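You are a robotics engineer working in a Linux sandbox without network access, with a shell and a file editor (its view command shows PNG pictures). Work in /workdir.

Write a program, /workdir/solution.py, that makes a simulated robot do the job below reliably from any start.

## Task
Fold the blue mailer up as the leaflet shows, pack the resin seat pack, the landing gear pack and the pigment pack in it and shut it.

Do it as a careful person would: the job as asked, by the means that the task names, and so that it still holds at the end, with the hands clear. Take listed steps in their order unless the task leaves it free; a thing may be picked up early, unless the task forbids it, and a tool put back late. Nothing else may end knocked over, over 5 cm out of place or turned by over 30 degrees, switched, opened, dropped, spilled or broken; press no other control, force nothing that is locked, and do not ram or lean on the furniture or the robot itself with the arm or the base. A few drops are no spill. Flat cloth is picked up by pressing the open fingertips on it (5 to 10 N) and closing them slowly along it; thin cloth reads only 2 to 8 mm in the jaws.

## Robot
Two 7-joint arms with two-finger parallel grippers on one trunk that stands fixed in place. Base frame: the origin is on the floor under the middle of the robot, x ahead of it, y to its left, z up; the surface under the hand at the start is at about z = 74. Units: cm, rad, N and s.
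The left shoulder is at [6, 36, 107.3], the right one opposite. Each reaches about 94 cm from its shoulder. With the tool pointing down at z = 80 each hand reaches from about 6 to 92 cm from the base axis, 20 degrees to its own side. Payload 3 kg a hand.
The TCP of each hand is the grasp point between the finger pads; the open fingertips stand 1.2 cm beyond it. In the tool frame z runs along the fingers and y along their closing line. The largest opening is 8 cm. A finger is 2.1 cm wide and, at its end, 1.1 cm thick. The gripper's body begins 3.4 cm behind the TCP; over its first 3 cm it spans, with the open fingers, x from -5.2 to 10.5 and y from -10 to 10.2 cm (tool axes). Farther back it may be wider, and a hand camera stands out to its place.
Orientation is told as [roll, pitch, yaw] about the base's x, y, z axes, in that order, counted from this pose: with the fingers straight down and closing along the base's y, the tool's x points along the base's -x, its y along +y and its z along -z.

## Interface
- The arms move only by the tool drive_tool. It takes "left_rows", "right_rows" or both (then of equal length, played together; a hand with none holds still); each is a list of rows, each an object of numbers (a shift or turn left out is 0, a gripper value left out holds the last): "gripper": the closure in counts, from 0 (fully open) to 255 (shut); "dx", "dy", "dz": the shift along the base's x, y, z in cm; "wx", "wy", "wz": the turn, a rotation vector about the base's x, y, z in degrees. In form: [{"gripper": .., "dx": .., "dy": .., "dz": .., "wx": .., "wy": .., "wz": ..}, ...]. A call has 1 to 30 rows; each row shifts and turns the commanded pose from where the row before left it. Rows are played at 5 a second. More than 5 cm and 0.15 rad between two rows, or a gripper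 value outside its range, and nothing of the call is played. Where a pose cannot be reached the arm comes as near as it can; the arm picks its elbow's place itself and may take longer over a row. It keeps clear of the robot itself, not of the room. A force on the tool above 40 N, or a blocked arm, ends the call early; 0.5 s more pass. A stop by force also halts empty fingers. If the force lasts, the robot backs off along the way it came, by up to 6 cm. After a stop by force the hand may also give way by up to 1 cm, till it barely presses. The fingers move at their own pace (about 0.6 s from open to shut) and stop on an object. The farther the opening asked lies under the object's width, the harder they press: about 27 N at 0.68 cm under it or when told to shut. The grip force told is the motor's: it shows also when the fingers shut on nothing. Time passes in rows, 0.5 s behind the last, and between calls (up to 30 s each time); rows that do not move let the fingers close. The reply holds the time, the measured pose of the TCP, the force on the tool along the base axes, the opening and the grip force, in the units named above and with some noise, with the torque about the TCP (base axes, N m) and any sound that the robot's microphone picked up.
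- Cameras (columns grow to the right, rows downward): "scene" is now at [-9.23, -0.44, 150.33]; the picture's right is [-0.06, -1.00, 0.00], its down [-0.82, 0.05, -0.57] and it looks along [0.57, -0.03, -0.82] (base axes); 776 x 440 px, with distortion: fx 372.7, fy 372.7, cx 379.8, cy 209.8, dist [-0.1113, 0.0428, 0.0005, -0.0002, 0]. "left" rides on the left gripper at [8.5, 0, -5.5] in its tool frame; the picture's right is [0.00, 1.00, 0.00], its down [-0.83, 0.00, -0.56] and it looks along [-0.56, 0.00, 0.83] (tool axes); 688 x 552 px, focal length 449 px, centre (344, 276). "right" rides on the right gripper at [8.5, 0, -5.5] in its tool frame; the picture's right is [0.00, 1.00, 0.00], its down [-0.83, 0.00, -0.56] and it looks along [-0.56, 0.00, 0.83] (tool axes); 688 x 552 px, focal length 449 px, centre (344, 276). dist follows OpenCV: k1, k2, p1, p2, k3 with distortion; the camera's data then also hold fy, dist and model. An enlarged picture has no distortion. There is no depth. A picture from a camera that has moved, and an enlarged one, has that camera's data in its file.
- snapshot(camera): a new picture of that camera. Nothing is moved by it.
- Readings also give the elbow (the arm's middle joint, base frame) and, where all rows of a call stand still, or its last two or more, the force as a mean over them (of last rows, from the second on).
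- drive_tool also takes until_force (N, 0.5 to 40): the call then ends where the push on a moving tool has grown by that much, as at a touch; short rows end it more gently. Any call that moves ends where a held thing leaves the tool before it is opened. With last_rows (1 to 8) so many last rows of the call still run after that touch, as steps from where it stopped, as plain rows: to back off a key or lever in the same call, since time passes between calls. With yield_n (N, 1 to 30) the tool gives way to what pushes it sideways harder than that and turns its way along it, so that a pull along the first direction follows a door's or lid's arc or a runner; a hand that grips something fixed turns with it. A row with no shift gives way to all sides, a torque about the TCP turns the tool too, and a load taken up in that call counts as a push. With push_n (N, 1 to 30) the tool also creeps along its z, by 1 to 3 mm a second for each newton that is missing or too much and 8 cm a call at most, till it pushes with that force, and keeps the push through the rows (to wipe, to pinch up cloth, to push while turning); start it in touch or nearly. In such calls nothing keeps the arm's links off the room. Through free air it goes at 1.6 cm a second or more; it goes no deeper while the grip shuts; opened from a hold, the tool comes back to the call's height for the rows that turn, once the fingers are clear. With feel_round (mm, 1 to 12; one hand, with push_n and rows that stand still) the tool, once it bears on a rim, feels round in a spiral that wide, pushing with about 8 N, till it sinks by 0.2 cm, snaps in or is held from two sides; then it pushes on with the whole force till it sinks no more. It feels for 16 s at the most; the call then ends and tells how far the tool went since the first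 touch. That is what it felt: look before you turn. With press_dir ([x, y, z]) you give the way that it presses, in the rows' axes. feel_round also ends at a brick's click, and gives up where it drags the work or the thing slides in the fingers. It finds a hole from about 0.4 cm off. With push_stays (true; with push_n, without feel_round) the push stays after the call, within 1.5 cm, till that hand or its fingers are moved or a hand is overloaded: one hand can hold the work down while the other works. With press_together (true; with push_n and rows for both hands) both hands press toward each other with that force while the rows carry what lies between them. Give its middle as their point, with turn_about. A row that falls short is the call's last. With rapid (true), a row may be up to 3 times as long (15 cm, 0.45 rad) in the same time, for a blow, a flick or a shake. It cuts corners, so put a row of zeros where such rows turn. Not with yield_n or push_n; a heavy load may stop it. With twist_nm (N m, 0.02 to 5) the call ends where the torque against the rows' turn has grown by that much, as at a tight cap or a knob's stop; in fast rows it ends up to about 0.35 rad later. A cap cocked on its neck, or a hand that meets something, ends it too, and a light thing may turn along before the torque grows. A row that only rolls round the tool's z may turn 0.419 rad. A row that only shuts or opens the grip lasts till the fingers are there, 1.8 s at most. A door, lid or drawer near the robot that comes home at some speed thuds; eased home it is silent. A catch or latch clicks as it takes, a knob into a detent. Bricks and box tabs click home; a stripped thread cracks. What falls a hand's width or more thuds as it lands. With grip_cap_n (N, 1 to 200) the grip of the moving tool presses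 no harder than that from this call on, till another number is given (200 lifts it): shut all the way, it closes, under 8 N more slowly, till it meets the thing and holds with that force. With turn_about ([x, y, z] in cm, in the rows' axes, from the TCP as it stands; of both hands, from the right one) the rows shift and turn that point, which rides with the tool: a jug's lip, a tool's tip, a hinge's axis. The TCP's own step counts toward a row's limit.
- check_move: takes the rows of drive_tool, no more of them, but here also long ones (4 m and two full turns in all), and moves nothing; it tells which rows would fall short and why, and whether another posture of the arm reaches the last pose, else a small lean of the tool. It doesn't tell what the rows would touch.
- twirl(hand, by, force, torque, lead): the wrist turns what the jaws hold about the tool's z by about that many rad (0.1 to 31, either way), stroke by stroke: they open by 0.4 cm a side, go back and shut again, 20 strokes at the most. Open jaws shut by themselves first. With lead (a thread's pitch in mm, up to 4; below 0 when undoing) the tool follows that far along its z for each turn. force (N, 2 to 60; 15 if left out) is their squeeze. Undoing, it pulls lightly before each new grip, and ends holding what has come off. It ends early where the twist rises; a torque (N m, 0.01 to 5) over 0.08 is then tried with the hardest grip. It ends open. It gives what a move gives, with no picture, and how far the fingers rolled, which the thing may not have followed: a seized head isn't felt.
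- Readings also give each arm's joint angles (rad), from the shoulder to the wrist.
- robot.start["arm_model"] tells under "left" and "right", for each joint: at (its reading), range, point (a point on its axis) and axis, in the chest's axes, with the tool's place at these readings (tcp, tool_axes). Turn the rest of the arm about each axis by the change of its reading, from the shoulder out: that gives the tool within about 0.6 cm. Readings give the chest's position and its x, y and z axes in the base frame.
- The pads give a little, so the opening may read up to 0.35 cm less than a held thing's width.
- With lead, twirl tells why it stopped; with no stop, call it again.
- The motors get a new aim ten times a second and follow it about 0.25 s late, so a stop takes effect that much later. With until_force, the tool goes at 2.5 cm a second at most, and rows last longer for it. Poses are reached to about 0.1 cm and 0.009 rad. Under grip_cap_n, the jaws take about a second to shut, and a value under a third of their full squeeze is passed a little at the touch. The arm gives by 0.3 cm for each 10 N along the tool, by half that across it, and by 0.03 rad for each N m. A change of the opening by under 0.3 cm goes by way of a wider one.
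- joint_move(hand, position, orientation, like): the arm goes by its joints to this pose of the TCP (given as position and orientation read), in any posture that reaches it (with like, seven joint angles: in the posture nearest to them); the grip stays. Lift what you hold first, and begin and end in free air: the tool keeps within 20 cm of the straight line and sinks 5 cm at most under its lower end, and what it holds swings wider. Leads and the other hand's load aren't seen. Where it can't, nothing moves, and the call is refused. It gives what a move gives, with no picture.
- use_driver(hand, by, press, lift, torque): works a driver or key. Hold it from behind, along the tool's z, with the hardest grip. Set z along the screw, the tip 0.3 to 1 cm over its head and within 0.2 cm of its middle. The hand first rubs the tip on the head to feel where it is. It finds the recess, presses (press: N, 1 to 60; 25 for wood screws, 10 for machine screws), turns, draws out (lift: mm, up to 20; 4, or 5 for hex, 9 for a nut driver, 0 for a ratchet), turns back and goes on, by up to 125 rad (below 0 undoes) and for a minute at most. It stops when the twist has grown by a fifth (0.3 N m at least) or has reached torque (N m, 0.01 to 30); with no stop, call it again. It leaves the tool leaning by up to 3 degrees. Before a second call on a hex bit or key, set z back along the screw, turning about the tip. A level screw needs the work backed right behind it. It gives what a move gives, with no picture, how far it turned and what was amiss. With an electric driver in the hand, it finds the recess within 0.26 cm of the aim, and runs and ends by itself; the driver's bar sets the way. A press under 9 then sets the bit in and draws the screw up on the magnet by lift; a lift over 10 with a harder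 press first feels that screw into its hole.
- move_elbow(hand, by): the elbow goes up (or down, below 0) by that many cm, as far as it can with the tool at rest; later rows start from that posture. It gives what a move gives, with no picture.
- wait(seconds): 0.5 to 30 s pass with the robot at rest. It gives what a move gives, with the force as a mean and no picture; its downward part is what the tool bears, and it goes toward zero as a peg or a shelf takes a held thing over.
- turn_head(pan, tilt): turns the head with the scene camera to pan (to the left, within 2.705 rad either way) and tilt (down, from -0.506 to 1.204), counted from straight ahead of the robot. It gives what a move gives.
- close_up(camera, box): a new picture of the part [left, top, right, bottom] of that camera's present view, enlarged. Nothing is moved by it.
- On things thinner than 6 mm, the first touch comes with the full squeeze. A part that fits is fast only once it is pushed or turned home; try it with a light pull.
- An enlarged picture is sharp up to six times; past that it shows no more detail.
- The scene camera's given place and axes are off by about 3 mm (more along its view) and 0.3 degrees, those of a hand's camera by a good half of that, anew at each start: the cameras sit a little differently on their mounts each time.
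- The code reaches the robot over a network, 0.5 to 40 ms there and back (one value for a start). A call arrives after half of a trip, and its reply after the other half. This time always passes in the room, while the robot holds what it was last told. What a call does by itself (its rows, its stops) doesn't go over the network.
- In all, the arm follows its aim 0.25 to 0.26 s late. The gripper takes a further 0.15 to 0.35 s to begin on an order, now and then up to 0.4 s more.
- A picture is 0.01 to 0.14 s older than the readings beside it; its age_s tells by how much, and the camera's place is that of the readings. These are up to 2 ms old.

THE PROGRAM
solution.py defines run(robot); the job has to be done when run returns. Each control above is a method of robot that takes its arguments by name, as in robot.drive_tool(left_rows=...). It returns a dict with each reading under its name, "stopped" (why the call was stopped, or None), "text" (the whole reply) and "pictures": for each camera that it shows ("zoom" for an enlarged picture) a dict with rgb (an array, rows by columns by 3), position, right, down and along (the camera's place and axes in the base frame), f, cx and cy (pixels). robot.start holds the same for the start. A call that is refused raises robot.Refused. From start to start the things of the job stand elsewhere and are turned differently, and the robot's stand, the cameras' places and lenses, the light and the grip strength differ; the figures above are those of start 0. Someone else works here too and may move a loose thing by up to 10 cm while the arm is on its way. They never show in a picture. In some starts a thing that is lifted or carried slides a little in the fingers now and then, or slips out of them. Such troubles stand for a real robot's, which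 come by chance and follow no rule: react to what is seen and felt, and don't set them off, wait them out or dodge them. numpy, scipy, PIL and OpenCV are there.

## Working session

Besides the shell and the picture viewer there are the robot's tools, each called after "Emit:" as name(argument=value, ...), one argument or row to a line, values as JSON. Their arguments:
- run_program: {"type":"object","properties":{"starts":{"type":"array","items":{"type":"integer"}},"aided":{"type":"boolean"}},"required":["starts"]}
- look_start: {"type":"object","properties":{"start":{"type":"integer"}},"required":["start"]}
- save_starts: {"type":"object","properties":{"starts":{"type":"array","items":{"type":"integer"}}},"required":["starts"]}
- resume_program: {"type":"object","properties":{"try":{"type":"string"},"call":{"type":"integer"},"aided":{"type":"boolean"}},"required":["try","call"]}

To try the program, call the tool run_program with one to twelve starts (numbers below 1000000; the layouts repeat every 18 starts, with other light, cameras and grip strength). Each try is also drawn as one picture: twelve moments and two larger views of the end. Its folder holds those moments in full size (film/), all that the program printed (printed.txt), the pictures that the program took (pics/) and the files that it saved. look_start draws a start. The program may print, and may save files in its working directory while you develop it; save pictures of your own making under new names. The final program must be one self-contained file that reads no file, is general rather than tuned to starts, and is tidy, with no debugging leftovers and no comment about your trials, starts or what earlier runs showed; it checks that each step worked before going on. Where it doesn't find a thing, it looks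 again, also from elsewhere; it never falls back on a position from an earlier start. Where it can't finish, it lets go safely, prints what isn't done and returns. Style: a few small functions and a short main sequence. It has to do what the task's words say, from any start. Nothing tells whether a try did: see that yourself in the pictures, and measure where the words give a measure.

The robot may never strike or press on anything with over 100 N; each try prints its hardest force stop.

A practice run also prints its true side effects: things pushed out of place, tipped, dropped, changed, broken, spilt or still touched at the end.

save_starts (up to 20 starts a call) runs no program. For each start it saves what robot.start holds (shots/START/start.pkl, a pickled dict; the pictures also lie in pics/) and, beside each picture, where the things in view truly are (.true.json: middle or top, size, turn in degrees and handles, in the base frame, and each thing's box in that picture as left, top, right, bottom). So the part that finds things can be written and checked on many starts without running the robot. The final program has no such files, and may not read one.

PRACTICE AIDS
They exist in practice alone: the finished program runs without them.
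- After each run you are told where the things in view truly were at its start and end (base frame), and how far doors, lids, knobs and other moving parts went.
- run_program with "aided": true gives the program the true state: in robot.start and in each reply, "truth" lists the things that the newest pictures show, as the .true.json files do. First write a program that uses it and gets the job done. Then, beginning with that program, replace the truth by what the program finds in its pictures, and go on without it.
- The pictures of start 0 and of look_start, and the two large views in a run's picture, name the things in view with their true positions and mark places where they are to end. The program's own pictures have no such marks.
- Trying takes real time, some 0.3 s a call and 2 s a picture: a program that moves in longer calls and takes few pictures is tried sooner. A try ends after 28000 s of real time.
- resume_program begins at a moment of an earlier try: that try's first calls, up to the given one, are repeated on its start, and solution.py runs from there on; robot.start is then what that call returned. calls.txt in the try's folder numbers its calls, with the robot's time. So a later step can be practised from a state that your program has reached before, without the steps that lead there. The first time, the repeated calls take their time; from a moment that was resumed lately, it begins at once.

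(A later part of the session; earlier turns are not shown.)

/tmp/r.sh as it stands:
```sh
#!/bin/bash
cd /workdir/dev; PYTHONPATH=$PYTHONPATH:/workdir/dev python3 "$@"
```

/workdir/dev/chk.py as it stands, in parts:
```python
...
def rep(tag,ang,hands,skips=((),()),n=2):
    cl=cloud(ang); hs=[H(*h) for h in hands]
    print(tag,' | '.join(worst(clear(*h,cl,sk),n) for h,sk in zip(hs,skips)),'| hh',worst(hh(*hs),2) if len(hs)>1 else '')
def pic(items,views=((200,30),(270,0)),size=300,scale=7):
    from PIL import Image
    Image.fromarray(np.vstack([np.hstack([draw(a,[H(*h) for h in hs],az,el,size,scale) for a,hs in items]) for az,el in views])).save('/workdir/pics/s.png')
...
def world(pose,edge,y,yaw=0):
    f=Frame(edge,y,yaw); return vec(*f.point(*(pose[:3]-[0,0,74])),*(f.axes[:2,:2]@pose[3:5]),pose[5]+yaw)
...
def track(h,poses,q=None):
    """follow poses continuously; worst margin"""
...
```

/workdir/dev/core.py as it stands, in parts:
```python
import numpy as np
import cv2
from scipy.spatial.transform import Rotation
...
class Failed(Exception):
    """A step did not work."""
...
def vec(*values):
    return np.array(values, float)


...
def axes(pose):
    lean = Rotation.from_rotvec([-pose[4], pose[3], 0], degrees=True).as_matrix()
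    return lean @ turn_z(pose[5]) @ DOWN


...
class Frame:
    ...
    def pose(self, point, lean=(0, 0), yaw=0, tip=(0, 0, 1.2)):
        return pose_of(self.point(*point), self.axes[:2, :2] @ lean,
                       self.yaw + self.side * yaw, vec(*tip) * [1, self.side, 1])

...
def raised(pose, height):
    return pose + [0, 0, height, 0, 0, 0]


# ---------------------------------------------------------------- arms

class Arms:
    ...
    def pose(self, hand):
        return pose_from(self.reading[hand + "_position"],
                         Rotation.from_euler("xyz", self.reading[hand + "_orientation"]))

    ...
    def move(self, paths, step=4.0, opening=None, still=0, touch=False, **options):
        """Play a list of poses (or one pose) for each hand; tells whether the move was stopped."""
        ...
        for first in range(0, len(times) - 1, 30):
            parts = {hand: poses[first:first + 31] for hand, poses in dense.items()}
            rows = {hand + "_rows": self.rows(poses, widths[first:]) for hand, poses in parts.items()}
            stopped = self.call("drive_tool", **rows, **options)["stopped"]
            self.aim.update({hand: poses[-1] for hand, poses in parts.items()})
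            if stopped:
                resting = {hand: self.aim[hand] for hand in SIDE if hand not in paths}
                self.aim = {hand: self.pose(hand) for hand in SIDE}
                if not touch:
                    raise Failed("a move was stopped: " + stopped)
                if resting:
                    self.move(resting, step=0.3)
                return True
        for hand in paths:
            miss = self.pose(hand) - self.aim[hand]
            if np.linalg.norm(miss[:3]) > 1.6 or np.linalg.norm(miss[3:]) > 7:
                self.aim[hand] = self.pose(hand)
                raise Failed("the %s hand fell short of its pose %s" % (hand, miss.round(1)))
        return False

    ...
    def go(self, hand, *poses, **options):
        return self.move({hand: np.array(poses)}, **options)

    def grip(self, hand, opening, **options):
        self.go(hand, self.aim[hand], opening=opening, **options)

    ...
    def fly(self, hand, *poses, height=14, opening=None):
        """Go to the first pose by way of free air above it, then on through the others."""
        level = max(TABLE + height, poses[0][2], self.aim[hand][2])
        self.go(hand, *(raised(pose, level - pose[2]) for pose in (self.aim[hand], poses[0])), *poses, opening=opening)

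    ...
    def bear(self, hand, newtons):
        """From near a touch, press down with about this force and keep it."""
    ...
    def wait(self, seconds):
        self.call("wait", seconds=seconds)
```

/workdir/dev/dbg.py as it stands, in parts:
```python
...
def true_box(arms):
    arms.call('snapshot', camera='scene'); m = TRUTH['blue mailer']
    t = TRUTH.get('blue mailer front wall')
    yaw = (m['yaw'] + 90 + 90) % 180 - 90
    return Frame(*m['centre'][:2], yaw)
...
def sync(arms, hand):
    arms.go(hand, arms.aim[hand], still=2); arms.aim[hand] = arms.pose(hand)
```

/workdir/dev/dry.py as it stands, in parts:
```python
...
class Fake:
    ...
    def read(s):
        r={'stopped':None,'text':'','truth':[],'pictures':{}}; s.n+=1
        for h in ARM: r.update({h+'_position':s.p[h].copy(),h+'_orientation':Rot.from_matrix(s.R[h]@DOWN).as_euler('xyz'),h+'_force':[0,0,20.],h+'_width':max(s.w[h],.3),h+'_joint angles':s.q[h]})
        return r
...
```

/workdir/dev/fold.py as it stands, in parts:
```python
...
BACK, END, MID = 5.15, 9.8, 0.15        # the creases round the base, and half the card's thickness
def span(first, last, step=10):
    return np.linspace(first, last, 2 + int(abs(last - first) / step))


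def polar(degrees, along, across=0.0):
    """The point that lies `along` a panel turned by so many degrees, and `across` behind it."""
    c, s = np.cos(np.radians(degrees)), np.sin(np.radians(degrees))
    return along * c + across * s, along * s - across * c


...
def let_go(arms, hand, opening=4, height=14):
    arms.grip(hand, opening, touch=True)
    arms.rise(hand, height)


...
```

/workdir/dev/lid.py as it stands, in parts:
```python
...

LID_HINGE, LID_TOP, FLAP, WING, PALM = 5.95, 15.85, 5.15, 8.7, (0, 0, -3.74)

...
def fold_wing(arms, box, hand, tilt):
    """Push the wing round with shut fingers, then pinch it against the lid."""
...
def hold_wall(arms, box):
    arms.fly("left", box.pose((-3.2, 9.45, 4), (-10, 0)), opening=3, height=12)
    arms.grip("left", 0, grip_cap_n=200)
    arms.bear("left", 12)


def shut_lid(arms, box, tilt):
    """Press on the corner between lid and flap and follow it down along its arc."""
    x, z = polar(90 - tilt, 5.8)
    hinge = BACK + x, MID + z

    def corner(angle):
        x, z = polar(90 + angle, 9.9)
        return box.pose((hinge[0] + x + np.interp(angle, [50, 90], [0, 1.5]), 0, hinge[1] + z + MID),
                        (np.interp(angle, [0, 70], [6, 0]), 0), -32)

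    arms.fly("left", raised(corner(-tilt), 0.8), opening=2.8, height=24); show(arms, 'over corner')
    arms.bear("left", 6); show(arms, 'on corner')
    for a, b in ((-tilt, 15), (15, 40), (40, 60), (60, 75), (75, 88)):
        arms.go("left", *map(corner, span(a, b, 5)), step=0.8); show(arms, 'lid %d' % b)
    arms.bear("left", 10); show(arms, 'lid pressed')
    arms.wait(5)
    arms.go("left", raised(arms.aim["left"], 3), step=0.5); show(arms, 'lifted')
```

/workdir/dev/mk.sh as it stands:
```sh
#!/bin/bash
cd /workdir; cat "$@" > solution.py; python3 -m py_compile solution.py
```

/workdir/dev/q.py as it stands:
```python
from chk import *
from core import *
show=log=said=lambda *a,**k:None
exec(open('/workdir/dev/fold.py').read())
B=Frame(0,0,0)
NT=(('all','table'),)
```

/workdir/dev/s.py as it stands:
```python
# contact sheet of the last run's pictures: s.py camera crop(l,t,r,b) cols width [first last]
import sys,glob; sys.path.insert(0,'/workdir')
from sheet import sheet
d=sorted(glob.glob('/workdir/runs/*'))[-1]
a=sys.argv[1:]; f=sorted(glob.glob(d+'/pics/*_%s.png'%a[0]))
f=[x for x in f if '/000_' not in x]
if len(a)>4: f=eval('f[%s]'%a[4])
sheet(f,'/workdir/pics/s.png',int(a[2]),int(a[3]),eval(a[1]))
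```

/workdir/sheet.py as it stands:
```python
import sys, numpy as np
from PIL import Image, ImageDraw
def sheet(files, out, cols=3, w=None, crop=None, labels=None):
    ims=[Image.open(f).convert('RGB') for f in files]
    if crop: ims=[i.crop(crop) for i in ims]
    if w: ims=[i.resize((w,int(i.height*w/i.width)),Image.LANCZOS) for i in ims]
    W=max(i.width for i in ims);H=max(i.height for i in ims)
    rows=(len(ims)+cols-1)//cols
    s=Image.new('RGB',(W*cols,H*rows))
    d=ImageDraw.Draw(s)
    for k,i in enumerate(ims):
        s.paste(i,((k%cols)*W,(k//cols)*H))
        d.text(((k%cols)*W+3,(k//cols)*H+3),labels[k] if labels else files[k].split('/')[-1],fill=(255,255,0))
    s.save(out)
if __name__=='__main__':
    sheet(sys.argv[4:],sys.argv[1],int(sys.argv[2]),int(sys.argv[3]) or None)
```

```bash
cd /workdir; d=$(ls -d runs/*|tail -1); cat $d/log.txt; python3 dev/s.py scene "(160,90,400,290)" 5 300 "[-10:]" 2>/dev/null || python3 dev/s.py scene "(160,90,400,290)" 5 300 "-10:"
```

```text
12 held | B=83 F=90 Lt=85 Rt=86 flap=98 | [49.9, 28.4, 74.2] -70.0 0 FL [ 2.  2. 10.] FR [-0. -1.  0.] w 0.89 3.99
14 behind wing | B=83 F=90 Lt=85 Rt=86 | [49.8, 28.4, 74.2] -70.0 0 FL [ 2.  1. 11.] FR [-0. -0.  1.] w 0.89 0.00
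18 wing 90 | F=90 Lt=85 Rt=86 Rw=88 flap=98 lid=2 | [49.8, 28.3, 74.3] -70.0 1 FL [-0.  1. 10.] FR [ 2. -3.  1.] w 0.89 0.00
23 wing 135 | F=90 Lt=85 Rt=86 Rw=134 flap=98 lid=-2 | [49.9, 28.5, 74.2] -69.0 0 FL [ 1.  2. 10.] FR [-0. -1.  0.] w 0.89 4.21
29 wing pinched | F=90 Lt=86 Rt=86 Rw=172 flap=98 | [49.8, 28.4, 74.3] -70.0 1 FL [-3.  3. 10.] FR [ 1. -3.  0.] w 0.89 0.60
32 wing free | B=84 F=90 Lt=85 Rt=86 Rw=100 | [49.8, 28.4, 74.1] -70.0 0 FL [-3.  1. 12.] FR [ 0. -1.  1.] w 0.89 5.02
37 lid ready | B=84 F=90 Lt=84 Rt=86 Rw=100 flap=98 | [49.8, 28.3, 74.1] -70.0 0 FL [ 0. -0. -0.] FR [ 1. -0.  0.] w 3.00 5.02 L j4 0.21
40 over corner | B=84 Lt=84 Lw=101 Rt=86 Rw=100 flap=98 | [49.8, 28.3, 74.1] -70.0 0 FL [ 0. -0. -0.] FR [ 0. -0. -0.] w 2.80 5.02
48 on corner | B=84 Lt=84 Lw=101 Rt=86 Rw=100 flap=98 | [49.8, 28.3, 74.2] -70.0 0 FL [ 1. -0.  6.] FR [ 0.  0. -0.] w 2.79 5.02
50 lid 15 | B=88 F=90 Lt=84 Lw=101 Rt=86 Rw=100 flap=99 lid=7 | [49.7, 28.3, 74.1] -70.0 0 FL [ 1.  0. 12.] FR [ 1. -1.  0.] w 2.78 5.02
52 lid 40 | B=89 F=90 Lt=84 Rt=86 Rw=100 flap=103 lid=41 | [51.7, 29.2, 74.1] -66.0 0 FL [-2. -0.  3.] FR [-0. -1.  0.] w 2.75 5.02
54 lid 60 | B=91 F=90 Lt=84 Rt=86 Rw=100 flap=103 lid=59 | [52.1, 29.6, 74.1] -67.0 0 FL [-1.  1.  4.] FR [ 0. -0. -0.] w 2.79 5.02
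55 FAILED a move was stopped: stopped in row 5 (left hand): the force on the tool passed its limit at 51 N (the readings are from after the stop); the commanded pose is now the measured one
55 ["left joints allow a turn about the tool's z of: [3.491, -2.793]", 'stops so far: 1, the hardest at 51 N', 'stopped in row 5 (left hand): the force on the tool passed its limit at 51 N (the readings are from after the stop); the commanded pose is now the measured one'] [-1.641, -0.295, 1.943, 2.62, 0.592, 0.461, -0.422] [0.668, 0.412, -0.155, 1.82, 0.735, 0.958, 0.248] [ 48.09  27.74  85.53  -1.53  -0.91 -11.67] [ 58.82   3.03  97.05  10.54 -28.27  -9.67] [ 1.9 -1.5  4.7] [ 0.  -0.1 -0.4]
```

View /workdir/pics/s.png

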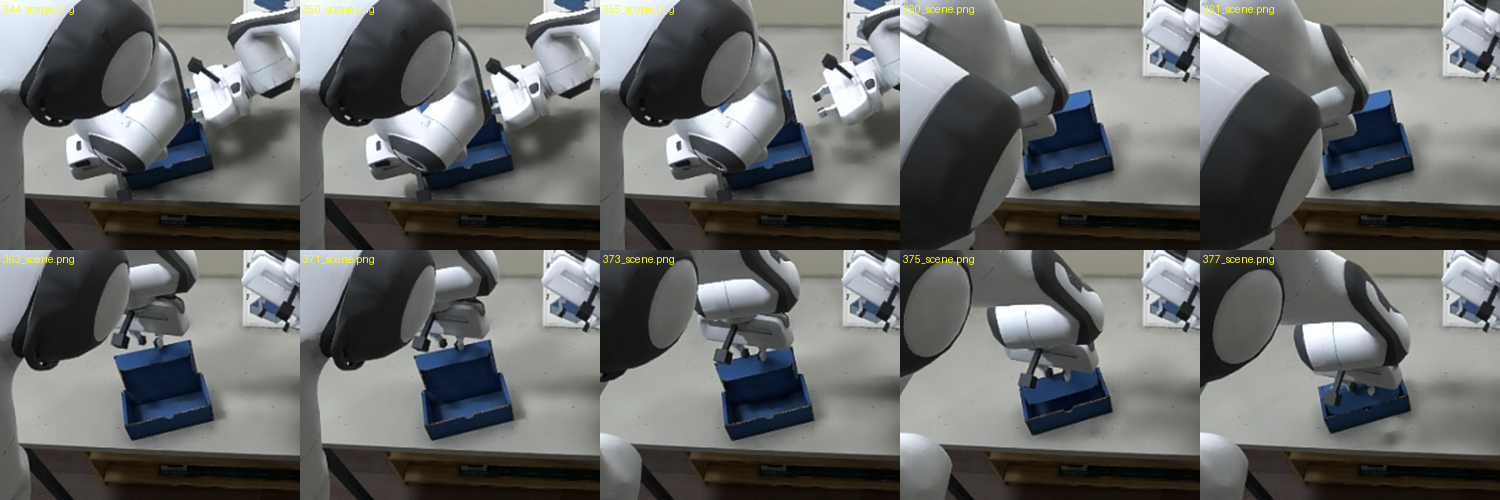

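```bash
cd /workdir
python3 - <<'E'
s=open('dev/lid.py').read()
s=s[:s.index('def shut_lid')]
s+='''def lid_pose(box, angle, on_lid, on_flap, flap=120):
    """The pose and the opening that put one fingertip behind the lid and one on the flap, so far from their crease."""
    hinge = vec(BACK + np.interp(angle, [-7, 5], [0.7, 0]), LID_HINGE)
    back = hinge + polar(90 + angle, LID - on_lid, MID)
    front = hinge + polar(90 + angle, LID) + polar(90 + angle + flap, on_flap, MID)
    x, z = back - front
    opening = np.hypot(x, z)
    return box.pose((back[0], 0, back[1]), (np.degrees(np.arctan2(-z, x)), 0), -90, tip=(0, opening / 2, 1.2)), opening


def shut_lid(arms, box):
    """Take the corner of lid and flap between the fingertips, steer the flap in behind the front wall and press."""
    def behind(angle):
        x, z = polar(90 + angle, np.interp(angle, [66, 85], [4.9, 7.4]), MID)
        return box.pose((BACK + x, 0, LID_HINGE + z), (np.interp(angle, [66, 85], [-10, 0]), 0), -90, tip=(0, 4, 1.2))

    keys = [-7, 10, 35, 55, 66]
    angles = span(-7, 66, 5)
    path, openings = zip(*(lid_pose(box, angle, np.interp(angle, keys, [1.4, 1.5, 2.8, 4.6, 5.0]),
                                    np.interp(angle, keys, [1.6, 1.6, 2.2, 2.8, 2.8])) for angle in angles))
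    arms.fly("left", raised(path[0], 3), opening=4, height=24); show(arms, 'over corner')
    arms.go("left", raised(path[0], 0.5), step=1); show(arms, 'at corner')
    arms.go("left", path[0], step=0.1, opening=(4, openings[0])); show(arms, 'on corner')
    for a, b in ((0, 4), (4, 8), (8, 12), (12, 15)):
        arms.go("left", *path[a + 1:b + 1], opening=openings[a:b + 1], step=0.5); show(arms, 'lid %d' % angles[b])
    arms.go("left", behind(66), step=0.4, opening=(openings[-1], 8), touch=True); show(arms, 'open')
    arms.go("left", *map(behind, span(66, 88, 5)), step=0.5); show(arms, 'lid 88')
    arms.bear("left", 10); show(arms, 'lid pressed')
    arms.wait(5)
    arms.go("left", raised(arms.aim["left"], 3), step=0.5); show(arms, 'lifted')
'''
s=s.replace("LID_HINGE, LID_TOP, FLAP, WING, PALM = 5.95, 15.85, 5.15,","LID_HINGE, LID_TOP, LID, FLAP, WING, PALM = 5.95, 15.85, 9.9, 5.15,")
open('dev/lid.py','w').write(s)
s=open('dev/core.py').read()
s=s.replace('''# ---------------------------------------------------------------- arms''','''def backed(pose, distance):
    return pose - [*axes(pose)[:, 2] * distance, 0, 0, 0]


# ---------------------------------------------------------------- arms''')
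open('dev/core.py','w').write(s)
E
cat > /tmp/a.py <<'E'
from q import *
exec(open('/workdir/dev/lid.py').read())
base=dict(front=90,back=90,flap=120,wingL=101,wingR=101,**{k+s:90 for k in('outer','top','inner','fear','bear') for s in 'LR'})
keys = [-7, 10, 35, 55, 66]; ps=[]; it=[]
for a in (-7,10,35,55,66):
    p,w=lid_pose(B,a,np.interp(a, keys, [1.4, 1.5, 2.8, 4.6, 5.0]),np.interp(a, keys, [1.6, 1.6, 2.2, 2.8, 2.8])); ps.append(p)
    ang=dict(base,lid=max(a,0),back=90+min(a,0))
    rep(str(a),ang,[(p,w)],((),),4); print(p.round(1),w); it.append((ang,[(p,w)]))
for pl in ((49,27,14),(58,27,14),(46,27,14)):
    print(track('left',[world(p,*pl) for p in ps]))
pic(it,((270,0),),300,9)
E
/tmp/r.sh /tmp/a.py
```

```text
-7 fp/lid 0.1 fm/flap 0.2 fp/flap 0.6 fm/lid 0.9 | hh 
[  6.9  -0.   89.9  31.4   0.  -90. ] 1.7683107372308748
10 fm/flap 0.1 fp/lid 0.1 fp/flap 0.7 fm/lid 0.8 | hh 
[  3.3  -0.   89.7  17.3   0.  -90. ] 1.8118784797881804
35 fm/flap 0.0 fp/lid 0.2 fm/lid 0.7 fp/flap 1.8 | hh 
[ -0.1  -0.   87.2   5.7   0.  -90. ] 2.808298079918984
55 fm/flap 0.0 fp/lid 0.0 fm/lid 0.4 body/lid 1.7 | hh 
[ -1.3  -0.   84.2  -3.5   0.  -90. ] 4.255593542198486
66 fm/flap 0.0 fp/lid 0.1 fm/lid 0.3 fm/front 0.8 | hh 
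[ -1.7  -0.   82.8 -11.4   0.  -90. ] 4.575368776924499
1.08(j4,q6 1.3) 0.75(j4,q6 1.0) 0.49(j4,q6 0.6) 0.36(j4,q6 0.3) 0.31(j4,q6 0.1)
1.08(j2,q6 1.5) 1.09(j4,q6 1.1) 0.80(j4,q6 0.7) 0.65(j4,q6 0.4) 0.57(j4,q6 0.2)
0.96(j4,q6 1.3) 0.65(j4,q6 0.9) 0.40(j4,q6 0.6) 0.27(j4,q6 0.3) 0.25(j4,q6 0.1)
```

View /workdir/pics/s.png

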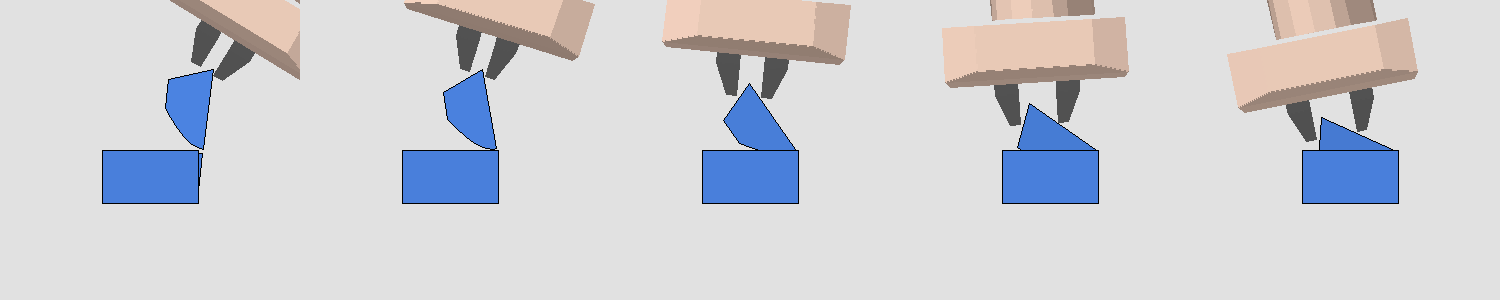

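```bash
cd /workdir; cat > dev/t.py <<'E'
def main(arms):
    QUIET[0] = True
    box = true_box(arms)
    arms.grip('right', 4, touch=True); arms.go('right', backed(arms.aim['right'], 12)); sync(arms, 'right'); arms.go('right', box.pose((-2, -24, 18), (0, -30), 0))
    box = true_box(arms)
    arms.go('left', box.pose((-5, 20, 16), (0, 30), 30))
    hold_wall(arms, box); show(arms, 'held')
    fold_wing(arms, box, 'right', 7)
    arms.go('right', box.pose((0, -26, 22), (0, -30), -30))
    let_go(arms, 'left', 3); arms.go('left', box.pose((-6, 10, 14), (0, 0), 0)); show(arms, 'lid ready')
    shut_lid(arms, true_box(arms))
    arms.go('left', raised(arms.aim['left'], 15)); show(arms, 'end')
E
dev/mk.sh dev/core.py dev/dbg.py dev/fold.py dev/lid.py dev/t.py
```

```text
(no output)
```

Emit:
resume_program(
  try="075_start13",
  call=280,
  aided=true,
)

```text
start 13: the program ran to its end; ended at 559 s after 71 calls; force stops 1, the hardest at 40 N; side effects: mailer front is still touched; mailer lid is still touched; picture: runs/077_start13/film.png
truly, at the start (base frame, cm): blue mailer middle [53.3, 16.5, 74.1], turned -83.0 degrees; resin seat pack middle [51.8, -32.4, 75.2], turned 169.0 degrees; blue mailer inside top [53.7, 16.5, 74.3], turned -83.0 degrees; landing gear pack middle [52.7, -25.3, 75.2], turned 172.0 degrees; pigment pack middle [53.7, -18.2, 75.2], turned 175.0 degrees; spares tray middle [52.7, -25.3, 74.4], turned 172.0 degrees; blue mailer left outer wall middle [51.7, 29.1, 74.1], turned to -0.0 degrees (shut 90.0, open 0.0); blue mailer front wall middle [45.4, 15.4, 74.1], turned to 0.0 degrees (shut 90.0, open 0.0); blue mailer left front ear middle [44.0, 27.1, 74.1], turned to -0.0 degrees (shut 90.0, open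 0.0); blue mailer left wall top middle [51.3, 32.3, 74.1], turned to -0.0 degrees (shut 90.0, open 0.0); blue mailer left back ear middle [59.7, 29.1, 74.1], turned to 0.0 degrees (shut 90.0, open 0.0); blue mailer back wall middle [61.3, 17.5, 74.1], turned to -0.0 degrees (shut 90.0, open 0.0); blue mailer left inner wall middle [50.9, 35.5, 74.1], turned to -0.0 degrees (shut 90.0, open 0.0); blue mailer right inner wall middle [55.8, -2.5, 74.1], turned to -0.0 degrees (shut 90.0, open 0.0); blue mailer right front ear middle [47.0, 3.8, 74.1], turned to -0.0 degrees (shut 90.0, open 0.0); blue mailer right outer wall middle [55.0, 3.8, 74.1], turned to -0.0 degrees (shut 90.0, open 0.0)
truly, at the end (base frame, cm): blue mailer middle [45.3, 26.1, 74.1], turned -75.0 degrees; resin seat pack middle [51.8, -32.4, 75.2], turned 169.0 degrees; blue mailer inside top [45.7, 26.2, 74.3], turned -75.0 degrees; landing gear pack middle [52.7, -25.3, 75.2], turned 172.0 degrees; pigment pack middle [53.7, -18.2, 75.2], turned 175.0 degrees; blue mailer lid middle [45.4, 26.1, 80.3], turned to 84.9 degrees (shut 90.0, open 0.0); blue mailer tuck flap middle [40.8, 24.9, 78.0], turned to 98.5 degrees (shut 90.0, open 0.0); blue mailer front wall middle [40.0, 24.7, 77.0], turned to 82.8 degrees (shut 90.0, open 0.0); blue mailer back wall middle [50.2, 27.4, 77.1], turned to 91.3 degrees (shut 90.0, open 0.0); blue mailer left wall top middle [42.9, 35.3, 80.0], turned to 83.9 degrees (shut 90.0, open 0.0); blue mailer right lid wing middle [47.3, 18.0, 78.2], turned to 100.1 degrees (shut 90.0, open 0.0); blue mailer left inner wall middle [43.0, 34.9, 77.2], turned to 95.4 degrees (shut 90.0, open 0.0); blue mailer left front ear middle [39.7, 34.4, 77.2], turned to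 89.8 degrees (shut 90.0, open 0.0); blue mailer right wall top middle [47.8, 16.9, 80.0], turned to 85.7 degrees (shut 90.0, open 0.0); blue mailer left outer wall middle [42.8, 35.6, 77.1], turned to 89.5 degrees (shut 90.0, open 0.0); blue mailer right inner wall middle [47.7, 17.3, 77.2], turned to 93.6 degrees (shut 90.0, open 0.0)
truly, parts that move: blue mailer left outer wall turns from 90 (shut) to 0 (open) degrees: -0 at the start, -0 to 90.4 on the way, 89.5 at the end; blue mailer front wall turns from 90 (shut) to 0 (open) degrees: 0 at the start, 0 to 89.6 on the way, 82.8 at the end; blue mailer left front ear turns from 90 (shut) to 0 (open) degrees: -0 at the start, -0 to 90 on the way, 89.8 at the end; blue mailer left wall top turns from 90 (shut) to 0 (open) degrees: -0 at the start, -0 to 85.1 on the way, 83.9 at the end; blue mailer left back ear turns from 90 (shut) to 0 (open) degrees: 0 at the start, 0 to 89.6 on the way, 89.5 at the end; blue mailer back wall turns from 90 (shut) to 0 (open) degrees: -0 at the start, -0 to 91.3 on the way, 91.3 at the end; blue mailer left inner wall turns from 90 (shut) to 0 (open) degrees: -0 at the start, -0 to 96 on the way, 95.4 at the end; blue mailer right inner wall turns from 90 (shut) to 0 (open) degrees: -0 at the start, -0 to 93.6 on the way, 93.6 at the end
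```

```bash
cd /workdir; d=$(ls -d runs/*|tail -1); cat $d/log.txt; python3 dev/s.py scene "(160,90,400,290)" 6 260 "-12:"
```

```text
12 held | B=83 F=90 Lt=84 Lw=101 flap=103 | [49.2, 27.3, 74.1] -76.0 0 FL [-1.  2. 14.] FR [-0.  0.  0.] w 0.90 3.99
16 behind wing | B=83 F=90 Lt=84 Lw=101 Rt=86 | [49.2, 27.2, 74.1] -76.0 0 FL [-3. -1. 16.] FR [ 0.  0. -1.] w 0.90 0.00
20 wing 90 | F=90 Lt=85 Rt=86 Rw=87 flap=103 lid=2 | [49.2, 27.2, 74.3] -76.0 1 FL [-1.  1. 10.] FR [ 2. -2.  1.] w 0.90 0.00
24 wing 135 | B=83 F=90 Lt=85 Rt=86 Rw=134 flap=103 lid=-2 | [49.3, 27.3, 74.2] -75.0 1 FL [-0.  1. 11.] FR [-0. -0.  0.] w 0.90 4.21
28 wing pinched | B=84 F=90 Lt=85 Rt=86 Rw=172 flap=103 | [49.2, 27.3, 74.2] -76.0 1 FL [-2.  3.  9.] FR [ 2. -2.  0.] w 0.90 0.61
31 wing free | B=84 F=90 Lt=85 Rt=86 Rw=100 flap=103 | [49.2, 27.3, 74.1] -76.0 0 FL [-2.  1. 11.] FR [-0.  0. -0.] w 0.90 4.98
36 lid ready | B=84 F=90 Lt=84 Rt=86 Rw=100 flap=103 | [49.2, 27.2, 74.1] -76.0 0 FL [ 0. -0.  1.] FR [-0. -0.  1.] w 2.99 4.98 L j4 0.21
39 over corner | B=84 F=90 Lt=84 Lw=101 Rt=86 Rw=100 flap=103 | [49.2, 27.2, 74.1] -76.0 0 FL [-1. -0. -0.] FR [ 0. -0.  1.] w 4.01 4.98
41 at corner | B=84 F=90 Lt=84 Lw=101 Rt=86 Rw=100 flap=103 | [49.2, 27.2, 74.1] -76.0 0 FL [ 0.  1. -1.] FR [1. 0. 0.] w 4.01 4.98
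43 on corner | B=84 F=90 Lt=84 Lw=101 Rt=86 Rw=100 flap=116 | [49.2, 27.2, 74.2] -76.0 1 FL [ 0. -0.  5.] FR [ 1. -0.  1.] w 1.61 4.98
45 lid 12 | B=89 F=90 Lt=84 Lw=100 Rt=86 Rw=100 flap=116 lid=6 | [48.4, 26.9, 74.1] -76.0 0 FL [-1.  0.  3.] FR [-1. -0. -0.] w 2.22 4.98
47 lid 31 | B=91 F=90 Lt=84 Lw=100 Rt=86 Rw=100 flap=116 lid=24 | [48.8, 26.9, 74.3] -76.0 1 FL [-5.  0. 14.] FR [0. 0. 0.] w 2.99 4.98
49 lid 51 | B=91 F=90 Lt=84 Rt=86 Rw=100 flap=116 lid=42 | [49.2, 27.0, 74.1] -76.0 0 FL [-2.  1.  7.] FR [-0.  0. -1.] w 4.61 4.98
51 lid 66 | B=91 F=90 Lt=84 Rt=86 Rw=100 flap=116 lid=59 | [49.5, 27.1, 74.1] -76.0 0 FL [0. 0. 6.] FR [ 1. -0. -0.] w 4.99 4.98
53 open | B=91 F=90 Lt=84 Rt=86 Rw=100 flap=103 lid=52 | [48.0, 26.8, 74.1] -76.0 0 FL [ 1. -1.  2.] FR [ 0.  0. -1.] w 8.01 4.98
55 lid 88 | B=91 F=83 Lt=84 Rt=86 Rw=100 flap=95 lid=60 | [45.7, 26.1, 74.1] -75.0 0 FL [ 7.  5. 27.] FR [-1. -0.  0.] w 8.02 4.98
71 FAILED the left hand found nothing to bear on
71 ["left joints allow a turn about the tool's z of: [3.491, -4.014]", 'stops so far: 1, the hardest at 40 N'] [-0.735, 0.267, 0.829, 2.712, -0.805, 0.291, -0.471] [0.642, 0.288, -0.101, 2.012, 0.757, 0.827, 0.305] [ 43.71  26.12  81.27  -2.33  -0.59 -75.69] [ 55.67   1.22  97.05   7.28 -29.39 -16.11] [-2.3  0.3 14.5] [-0.1 -0.3  0.2]
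```

View /workdir/pics/s.png

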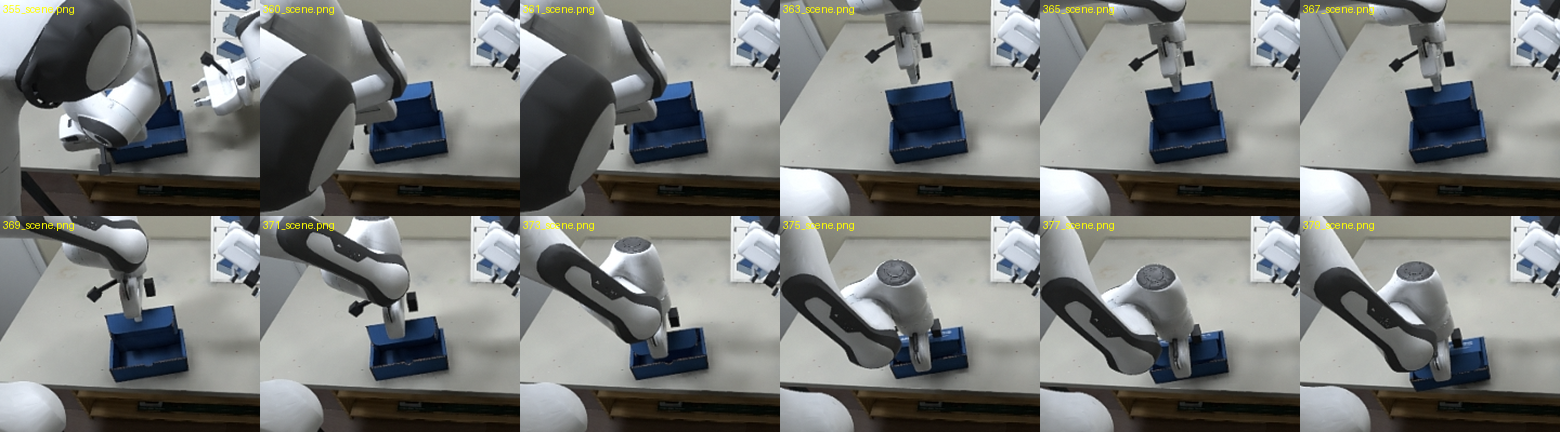

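```bash
cd /workdir; python3 - <<'E'
s=open('dev/lid.py').read()
s=s[:s.index('def lid_pose')]
s+='''def lid_pose(box, angle):
    """The rear fingertip behind the lid, the front one on the flap; at last it rocks off the flap."""
    keys = [-7, 15, 40, 58, 73, 80, 90]
    x, z = polar(90 + angle, LID - np.interp(angle, keys, [2.25, 2.45, 2.85, 3.0, 3.0, 2.7, 2.7]), MID)
    point = BACK + np.interp(angle, [-7, 5], [0.7, 0]) + x, 0, LID_HINGE + z
    return box.pose(point, (np.interp(angle, keys, [30, 13, 0, -6, -13, 8, 12]), 0), -90, tip=(0, 1.5, 1.2))


def shut_lid(arms, box):
    """Take the corner of lid and flap between the fingertips, steer the flap in behind the front wall and press."""
    first = lid_pose(box, -7)
    arms.fly("left", raised(first, 3), opening=3, height=24); show(arms, 'over corner')
    arms.go("left", first, step=0.6); show(arms, 'on corner')
    for a, b in ((-7, 15), (15, 40), (40, 58), (58, 73), (73, 80), (80, 87)):
        arms.go("left", *(lid_pose(box, angle) for angle in span(a, b, 4)), step=0.5); show(arms, 'lid %d' % b)
    arms.bear("left", 10); show(arms, 'lid pressed')
    arms.wait(5)
    arms.go("left", raised(arms.aim["left"], 3), step=0.5); show(arms, 'lifted')
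'''
open('dev/lid.py','w').write(s)
E
cat > /tmp/a.py <<'E'
from q import *
exec(open('/workdir/dev/lid.py').read())
base=dict(front=90,back=90,flap=116,wingL=101,wingR=101,**{k+s:90 for k in('outer','top','inner','fear','bear') for s in 'LR'})
for a in (-7,5,15,28,40,50,58,66,73,76,80,85,90):
    p=lid_pose(B,a); ang=dict(base,lid=max(a,0),back=90+min(a,0))
    f=p[:3]+axes(p)@[0,-1.5,1.2]-[0,0,74]; c=vec(BACK + np.interp(a, [-7, 5], [0.7, 0]),5.95)+polar(90+a,9.9); d=f[[0,2]]-c
    b=np.hypot(*d); print(a,'b %.2f flap %.0f z %.1f'%(b,(np.degrees(np.arctan2(d[1],d[0])+np.arcsin(min(1,.15/b)))-90-a)%360,f[2]))
E
/tmp/r.sh /tmp/a.py
```

```text
-7 b 2.83 flap 115 z 15.0
5 b 2.76 flap 116 z 14.5
15 b 2.71 flap 116 z 13.9
28 b 2.52 flap 116 z 12.7
40 b 2.34 flap 117 z 11.4
50 b 2.05 flap 116 z 10.4
58 b 1.81 flap 115 z 9.4
66 b 1.60 flap 114 z 8.4
73 b 1.41 flap 113 z 7.4
76 b 0.78 flap 102 z 7.6
80 b 0.30 flap 21 z 7.8
85 b 0.50 flap 322 z 7.2
90 b 0.81 flap 298 z 6.7
```

```bash
cd /workdir; dev/mk.sh dev/core.py dev/dbg.py dev/fold.py dev/lid.py dev/t.py
```

```text
(no output)
```

Emit:
resume_program(
  try="075_start13",
  call=280,
  aided=true,
)

```text
start 13: the program ran to its end; ended at 535 s after 48 calls; force stops 0; side effects: mailer lid is still touched; mailer flap is still touched; picture: runs/078_start13/film.png
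truly, at the start (base frame, cm): blue mailer middle [53.3, 16.5, 74.1], turned -83.0 degrees; resin seat pack middle [51.8, -32.4, 75.2], turned 169.0 degrees; blue mailer inside top [53.7, 16.5, 74.3], turned -83.0 degrees; landing gear pack middle [52.7, -25.3, 75.2], turned 172.0 degrees; pigment pack middle [53.7, -18.2, 75.2], turned 175.0 degrees; spares tray middle [52.7, -25.3, 74.4], turned 172.0 degrees; blue mailer left outer wall middle [51.7, 29.1, 74.1], turned to -0.0 degrees (shut 90.0, open 0.0); blue mailer front wall middle [45.4, 15.4, 74.1], turned to 0.0 degrees (shut 90.0, open 0.0); blue mailer left front ear middle [44.0, 27.1, 74.1], turned to -0.0 degrees (shut 90.0, open 0.0); blue mailer left wall top middle [51.3, 32.3, 74.1], turned to -0.0 degrees (shut 90.0, open 0.0); blue mailer left back ear middle [59.7, 29.1, 74.1], turned to 0.0 degrees (shut 90.0, open 0.0); blue mailer back wall middle [61.3, 17.5, 74.1], turned to -0.0 degrees (shut 90.0, open 0.0); blue mailer left inner wall middle [50.9, 35.5, 74.1], turned to -0.0 degrees (shut 90.0, open 0.0); blue mailer right inner wall middle [55.8, -2.5, 74.1], turned to -0.0 degrees (shut 90.0, open 0.0); blue mailer right front ear middle [47.0, 3.8, 74.1], turned to -0.0 degrees (shut 90.0, open 0.0); blue mailer right outer wall middle [55.0, 3.8, 74.1], turned to -0.0 degrees (shut 90.0, open 0.0)
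truly, at the end (base frame, cm): blue mailer middle [49.5, 27.1, 74.1], turned -76.0 degrees; resin seat pack middle [51.8, -32.4, 75.2], turned 169.0 degrees; landing gear pack middle [52.7, -25.3, 75.2], turned 172.0 degrees; pigment pack middle [53.7, -18.2, 75.2], turned 175.0 degrees; blue mailer tuck flap middle [45.6, 26.2, 82.0], turned to 113.9 degrees (shut 90.0, open 0.0); blue mailer lid middle [50.1, 27.3, 82.2], turned to 61.1 degrees (shut 90.0, open 0.0); blue mailer front wall middle [44.5, 25.9, 77.0], turned to 89.6 degrees (shut 90.0, open 0.0); blue mailer right lid wing middle [51.1, 18.9, 80.4], turned to 100.2 degrees (shut 90.0, open 0.0); blue mailer left wall top middle [47.2, 36.4, 80.0], turned to 84.5 degrees (shut 90.0, open 0.0); blue mailer back wall middle [54.4, 28.4, 77.1], turned to 91.3 degrees (shut 90.0, open 0.0); blue mailer right wall top middle [51.8, 17.9, 80.0], turned to 85.9 degrees (shut 90.0, open 0.0); blue mailer left inner wall middle [47.3, 36.0, 77.2], turned to 94.8 degrees (shut 90.0, open 0.0); blue mailer left front ear middle [44.4, 35.6, 76.9], turned to 89.4 degrees (shut 90.0, open 0.0); blue mailer right inner wall middle [51.7, 18.3, 77.2], turned to 93.4 degrees (shut 90.0, open 0.0); blue mailer left outer wall middle [47.1, 36.7, 77.1], turned to 89.5 degrees (shut 90.0, open 0.0); blue mailer right outer wall middle [51.9, 17.6, 77.1], turned to 89.5 degrees (shut 90.0, open 0.0)
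truly, parts that move: blue mailer left outer wall turns from 90 (shut) to 0 (open) degrees: -0 at the start, -0 to 90.4 on the way, 89.5 at the end; blue mailer front wall turns from 90 (shut) to 0 (open) degrees: 0 at the start, 0 to 89.6 on the way, 89.6 at the end; blue mailer left front ear turns from 90 (shut) to 0 (open) degrees: -0 at the start, -0 to 90 on the way, 89.4 at the end; blue mailer left wall top turns from 90 (shut) to 0 (open) degrees: -0 at the start, -0 to 85.4 on the way, 84.5 at the end; blue mailer left back ear turns from 90 (shut) to 0 (open) degrees: 0 at the start, 0 to 89.6 on the way, 89.5 at the end; blue mailer back wall turns from 90 (shut) to 0 (open) degrees: -0 at the start, -0 to 91.3 on the way, 91.3 at the end; blue mailer left inner wall turns from 90 (shut) to 0 (open) degrees: -0 at the start, -0 to 95.6 on the way, 94.8 at the end; blue mailer right inner wall turns from 90 (shut) to 0 (open) degrees: -0 at the start, -0 to 93.4 on the way, 93.4 at the end
```

```bash
cd /workdir; d=$(ls -d runs/*|tail -1); tail -n +7 $d/log.txt; python3 dev/s.py scene "(160,90,400,290)" 6 260 "-6:"
```

```text
36 lid ready | B=84 F=90 Lt=85 Rt=86 Rw=100 flap=103 | [49.2, 27.2, 74.1] -76.0 0 FL [0. 0. 0.] FR [-0. -1. -0.] w 3.00 5.01 L j4 0.21
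39 over corner | B=84 F=90 Lt=85 Lw=101 Rt=86 Rw=100 flap=103 | [49.2, 27.2, 74.1] -76.0 0 FL [-1.  1.  0.] FR [ 0.  1. -0.] w 3.00 5.01
41 on corner | B=84 F=90 Lt=85 Lw=101 Rt=86 Rw=100 flap=115 | [49.2, 27.2, 74.3] -76.0 1 FL [ 0. -0.  0.] FR [-1.  0. -0.] w 2.99 5.01
43 lid 15 | B=90 F=90 Lt=85 Lw=101 Rt=86 Rw=100 flap=116 lid=11 | [48.9, 27.1, 74.1] -76.0 0 FL [-0. -2.  8.] FR [ 0. -0.  0.] w 3.11 5.01
45 lid 40 | B=91 F=90 Lt=84 Lw=101 Rt=86 Rw=100 flap=116 lid=33 | [49.2, 27.0, 74.2] -76.0 0 FL [-3. -1. 12.] FR [1. 0. 0.] w 3.26 5.01
47 lid 58 | B=91 F=90 Lt=84 Rt=86 Rw=100 flap=116 lid=55 | [49.6, 27.2, 74.1] -76.0 0 FL [-2.  1.  6.] FR [ 1. -0. -0.] w 3.09 5.01
48 FAILED a move was stopped: stopped in row 6 (left hand): the held thing left the tool; the commanded pose is now the measured one
48 ["left joints allow a turn about the tool's z of: [3.491, -2.793]", 'stopped in row 6 (left hand): the held thing left the tool; the commanded pose is now the measured one'] [-0.752, 0.18, 0.848, 2.697, -0.84, 0.248, -0.44] [0.641, 0.288, -0.099, 2.012, 0.747, 0.829, 0.309] [ 46.72  26.71  84.21  -9.14  -2.17 -75.96] [ 55.62   1.24  97.02   7.34 -28.91 -15.71] [-0.4 -0.4  3. ] [ 0.3  0.4 -1. ]
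```

View /workdir/pics/s.png

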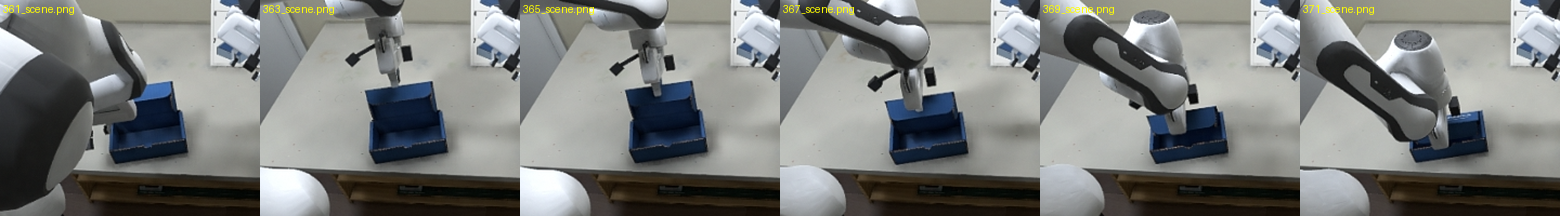

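```bash
cd /workdir; grep -h "stopped" runs/*/log.txt | grep -o "stopped [^:]*: [a-z' ]*" | sed 's/[0-9]\+/N/g' | sort | uniq -c; python3 - <<'E'
s=open('dev/core.py').read()
s=s.replace('''                if not touch:
                    raise Failed("a move was stopped: " + stopped)
                if resting:
                    self.move(resting, step=0.3)
                return True
''','''                slipped = re.search(r"row (\\d+).*left the tool", stopped)
                if not (touch or slipped):
                    raise Failed("a move was stopped: " + stopped)
                if resting:
                    self.move(resting, step=0.3)
                if not slipped:
                    return True
                done = first + int(slipped[1])
                return self.move({hand: poses[done:] for hand, poses in dense.items()}, step,
                                 None if opening is None else widths[done - 1:], touch=touch, **options)
''')
s=s.replace("import numpy as np\n","import re\n\nimport numpy as np\n",1)
open('dev/core.py','w').write(s)
E
dev/mk.sh dev/core.py dev/dbg.py dev/fold.py dev/lid.py dev/t.py
```

```text
     18 stopped in row N (left hand): the force on the tool passed its limit at 
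      4 stopped in row N (left hand): the held thing left the tool
      1 stopped in row N (right hand): the arm was blocked
      2 stopped in row N (right hand): the arm was blocked 
     10 stopped in row N (right hand): the force on the tool passed its limit at 
```

Emit:
resume_program(
  try="075_start13",
  call=280,
  aided=true,
)

```text
start 13: the program ran to its end; ended at 558 s after 66 calls; force stops 0; side effects: none; picture: runs/079_start13/film.png
truly, at the start (base frame, cm): blue mailer middle [53.3, 16.5, 74.1], turned -83.0 degrees; resin seat pack middle [51.8, -32.4, 75.2], turned 169.0 degrees; blue mailer inside top [53.7, 16.5, 74.3], turned -83.0 degrees; landing gear pack middle [52.7, -25.3, 75.2], turned 172.0 degrees; pigment pack middle [53.7, -18.2, 75.2], turned 175.0 degrees; spares tray middle [52.7, -25.3, 74.4], turned 172.0 degrees; blue mailer left outer wall middle [51.7, 29.1, 74.1], turned to -0.0 degrees (shut 90.0, open 0.0); blue mailer front wall middle [45.4, 15.4, 74.1], turned to 0.0 degrees (shut 90.0, open 0.0); blue mailer left front ear middle [44.0, 27.1, 74.1], turned to -0.0 degrees (shut 90.0, open 0.0); blue mailer left wall top middle [51.3, 32.3, 74.1], turned to -0.0 degrees (shut 90.0, open 0.0); blue mailer left back ear middle [59.7, 29.1, 74.1], turned to 0.0 degrees (shut 90.0, open 0.0); blue mailer back wall middle [61.3, 17.5, 74.1], turned to -0.0 degrees (shut 90.0, open 0.0); blue mailer left inner wall middle [50.9, 35.5, 74.1], turned to -0.0 degrees (shut 90.0, open 0.0); blue mailer right inner wall middle [55.8, -2.5, 74.1], turned to -0.0 degrees (shut 90.0, open 0.0); blue mailer right front ear middle [47.0, 3.8, 74.1], turned to -0.0 degrees (shut 90.0, open 0.0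); blue mailer right outer wall middle [55.0, 3.8, 74.1], turned to -0.0 degrees (shut 90.0, open 0.0)
truly, at the end (base frame, cm): blue mailer middle [49.0, 27.0, 74.1], turned -76.0 degrees; resin seat pack middle [51.8, -32.4, 75.2], turned 169.0 degrees; landing gear pack middle [52.7, -25.3, 75.2], turned 172.0 degrees; pigment pack middle [53.7, -18.2, 75.2], turned 175.0 degrees; blue mailer lid middle [49.5, 27.1, 82.1], turned to 63.6 degrees (shut 90.0, open 0.0); blue mailer tuck flap middle [44.7, 26.0, 81.7], turned to 105.1 degrees (shut 90.0, open 0.0); blue mailer right lid wing middle [50.6, 18.8, 80.2], turned to 99.8 degrees (shut 90.0, open 0.0); blue mailer left wall top middle [46.7, 36.3, 80.0], turned to 84.2 degrees (shut 90.0, open 0.0); blue mailer right wall top middle [51.2, 17.8, 80.0], turned to 85.9 degrees (shut 90.0, open 0.0); blue mailer front wall middle [43.9, 25.8, 77.0], turned to 89.4 degrees (shut 90.0, open 0.0); blue mailer back wall middle [53.9, 28.2, 77.1], turned to 91.3 degrees (shut 90.0, open 0.0); blue mailer left inner wall middle [46.8, 35.9, 77.2], turned to 95.0 degrees (shut 90.0, open 0.0); blue mailer left front ear middle [43.9, 35.6, 76.9], turned to 89.4 degrees (shut 90.0, open 0.0); blue mailer right inner wall middle [51.2, 18.1, 77.2], turned to 93.4 degrees (shut 90.0, open 0.0); blue mailer left outer wall middle [46.6, 36.6, 77.1], turned to 89.5 degrees (shut 90.0, open 0.0); blue mailer right outer wall middle [51.3, 17.4, 77.1], turned to 89.5 degrees (shut 90.0, open 0.0)
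truly, parts that move: blue mailer left outer wall turns from 90 (shut) to 0 (open) degrees: -0 at the start, -0 to 90.4 on the way, 89.5 at the end; blue mailer front wall turns from 90 (shut) to 0 (open) degrees: 0 at the start, 0 to 89.6 on the way, 89.4 at the end; blue mailer left front ear turns from 90 (shut) to 0 (open) degrees: -0 at the start, -0 to 90 on the way, 89.4 at the end; blue mailer left wall top turns from 90 (shut) to 0 (open) degrees: -0 at the start, -0 to 85.3 on the way, 84.2 at the end; blue mailer left back ear turns from 90 (shut) to 0 (open) degrees: 0 at the start, 0 to 89.5 on the way, 89.5 at the end; blue mailer back wall turns from 90 (shut) to 0 (open) degrees: -0 at the start, -0 to 91.3 on the way, 91.3 at the end; blue mailer left inner wall turns from 90 (shut) to 0 (open) degrees: -0 at the start, -0 to 95.6 on the way, 95 at the end; blue mailer right inner wall turns from 90 (shut) to 0 (open) degrees: -0 at the start, -0 to 93.4 on the way, 93.4 at the end
```

```bash
cd /workdir; d=$(ls -d runs/*|tail -1); tail -n +7 $d/log.txt; python3 dev/s.py scene "(160,90,400,290)" 6 260 "-6:"
```

```text
36 lid ready | B=85 F=90 Lt=84 Rt=86 Rw=100 flap=103 | [49.3, 27.3, 74.1] -76.0 0 FL [0. 0. 0.] FR [0. 0. 0.] w 2.97 5.04 L j4 0.21
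39 over corner | B=85 F=90 Lt=84 Lw=101 Rt=86 Rw=100 flap=103 | [49.3, 27.3, 74.1] -76.0 0 FL [ 1. -0.  1.] FR [-1.  1.  0.] w 2.97 5.04
41 on corner | B=85 F=90 Lt=84 Lw=101 Rt=86 Rw=100 flap=114 | [49.3, 27.2, 74.3] -76.0 2 FL [1. 0. 2.] FR [0. 0. 0.] w 3.04 5.04
43 lid 15 | B=91 F=90 Lt=84 Lw=101 Rt=86 Rw=100 flap=116 lid=10 | [49.2, 27.1, 74.1] -76.0 0 FL [-1. -1.  6.] FR [-0.  0.  1.] w 3.07 5.04
45 lid 40 | B=91 F=90 Lt=84 Rt=86 Rw=100 flap=116 lid=35 | [49.3, 27.1, 74.2] -75.0 0 FL [-4. -2. 11.] FR [-0. -0. -1.] w 3.20 5.04
47 lid 58 | B=91 F=90 Lt=84 Rt=86 Rw=100 flap=116 lid=55 | [49.6, 27.2, 74.1] -76.0 0 FL [-1.  0.  4.] FR [0. 0. 1.] w 3.07 5.04
51 lid 73 | B=91 F=90 Lt=84 Rt=86 Rw=100 flap=111 lid=72 | [49.6, 27.0, 74.1] -76.0 0 FL [-1. -1.  2.] FR [ 1.  1. -0.] w 3.04 5.04
53 lid 80 | B=91 F=90 Lt=84 Rt=86 Rw=100 flap=103 lid=78 | [49.3, 27.0, 74.1] -76.0 0 FL [0. 1. 3.] FR [-0.  0.  0.] w 2.96 5.04
55 lid 87 | B=91 F=90 Lt=84 Rt=86 Rw=100 flap=103 lid=86 | [49.3, 27.0, 74.1] -76.0 0 FL [0. 0. 2.] FR [-0.  0.  0.] w 2.96 5.04
61 lid pressed | B=91 F=89 Lt=84 Rt=86 Rw=100 flap=103 lid=92 | [49.4, 27.0, 74.1] -76.0 0 FL [-3.  0.  9.] FR [ 0. -1.  0.] w 2.93 5.04
64 lifted | B=91 F=89 Lt=84 Rt=86 Rw=100 flap=104 lid=69 | [49.0, 27.0, 74.1] -76.0 0 FL [ 0. -0.  0.] FR [-0. -0.  0.] w 3.00 5.04
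66 end | B=91 F=89 Lt=84 Rt=86 Rw=100 flap=105 lid=64 | [49.0, 27.0, 74.1] -76.0 0 FL [ 0. -1.  1.] FR [ 0. -1.  0.] w 3.00 5.04
```

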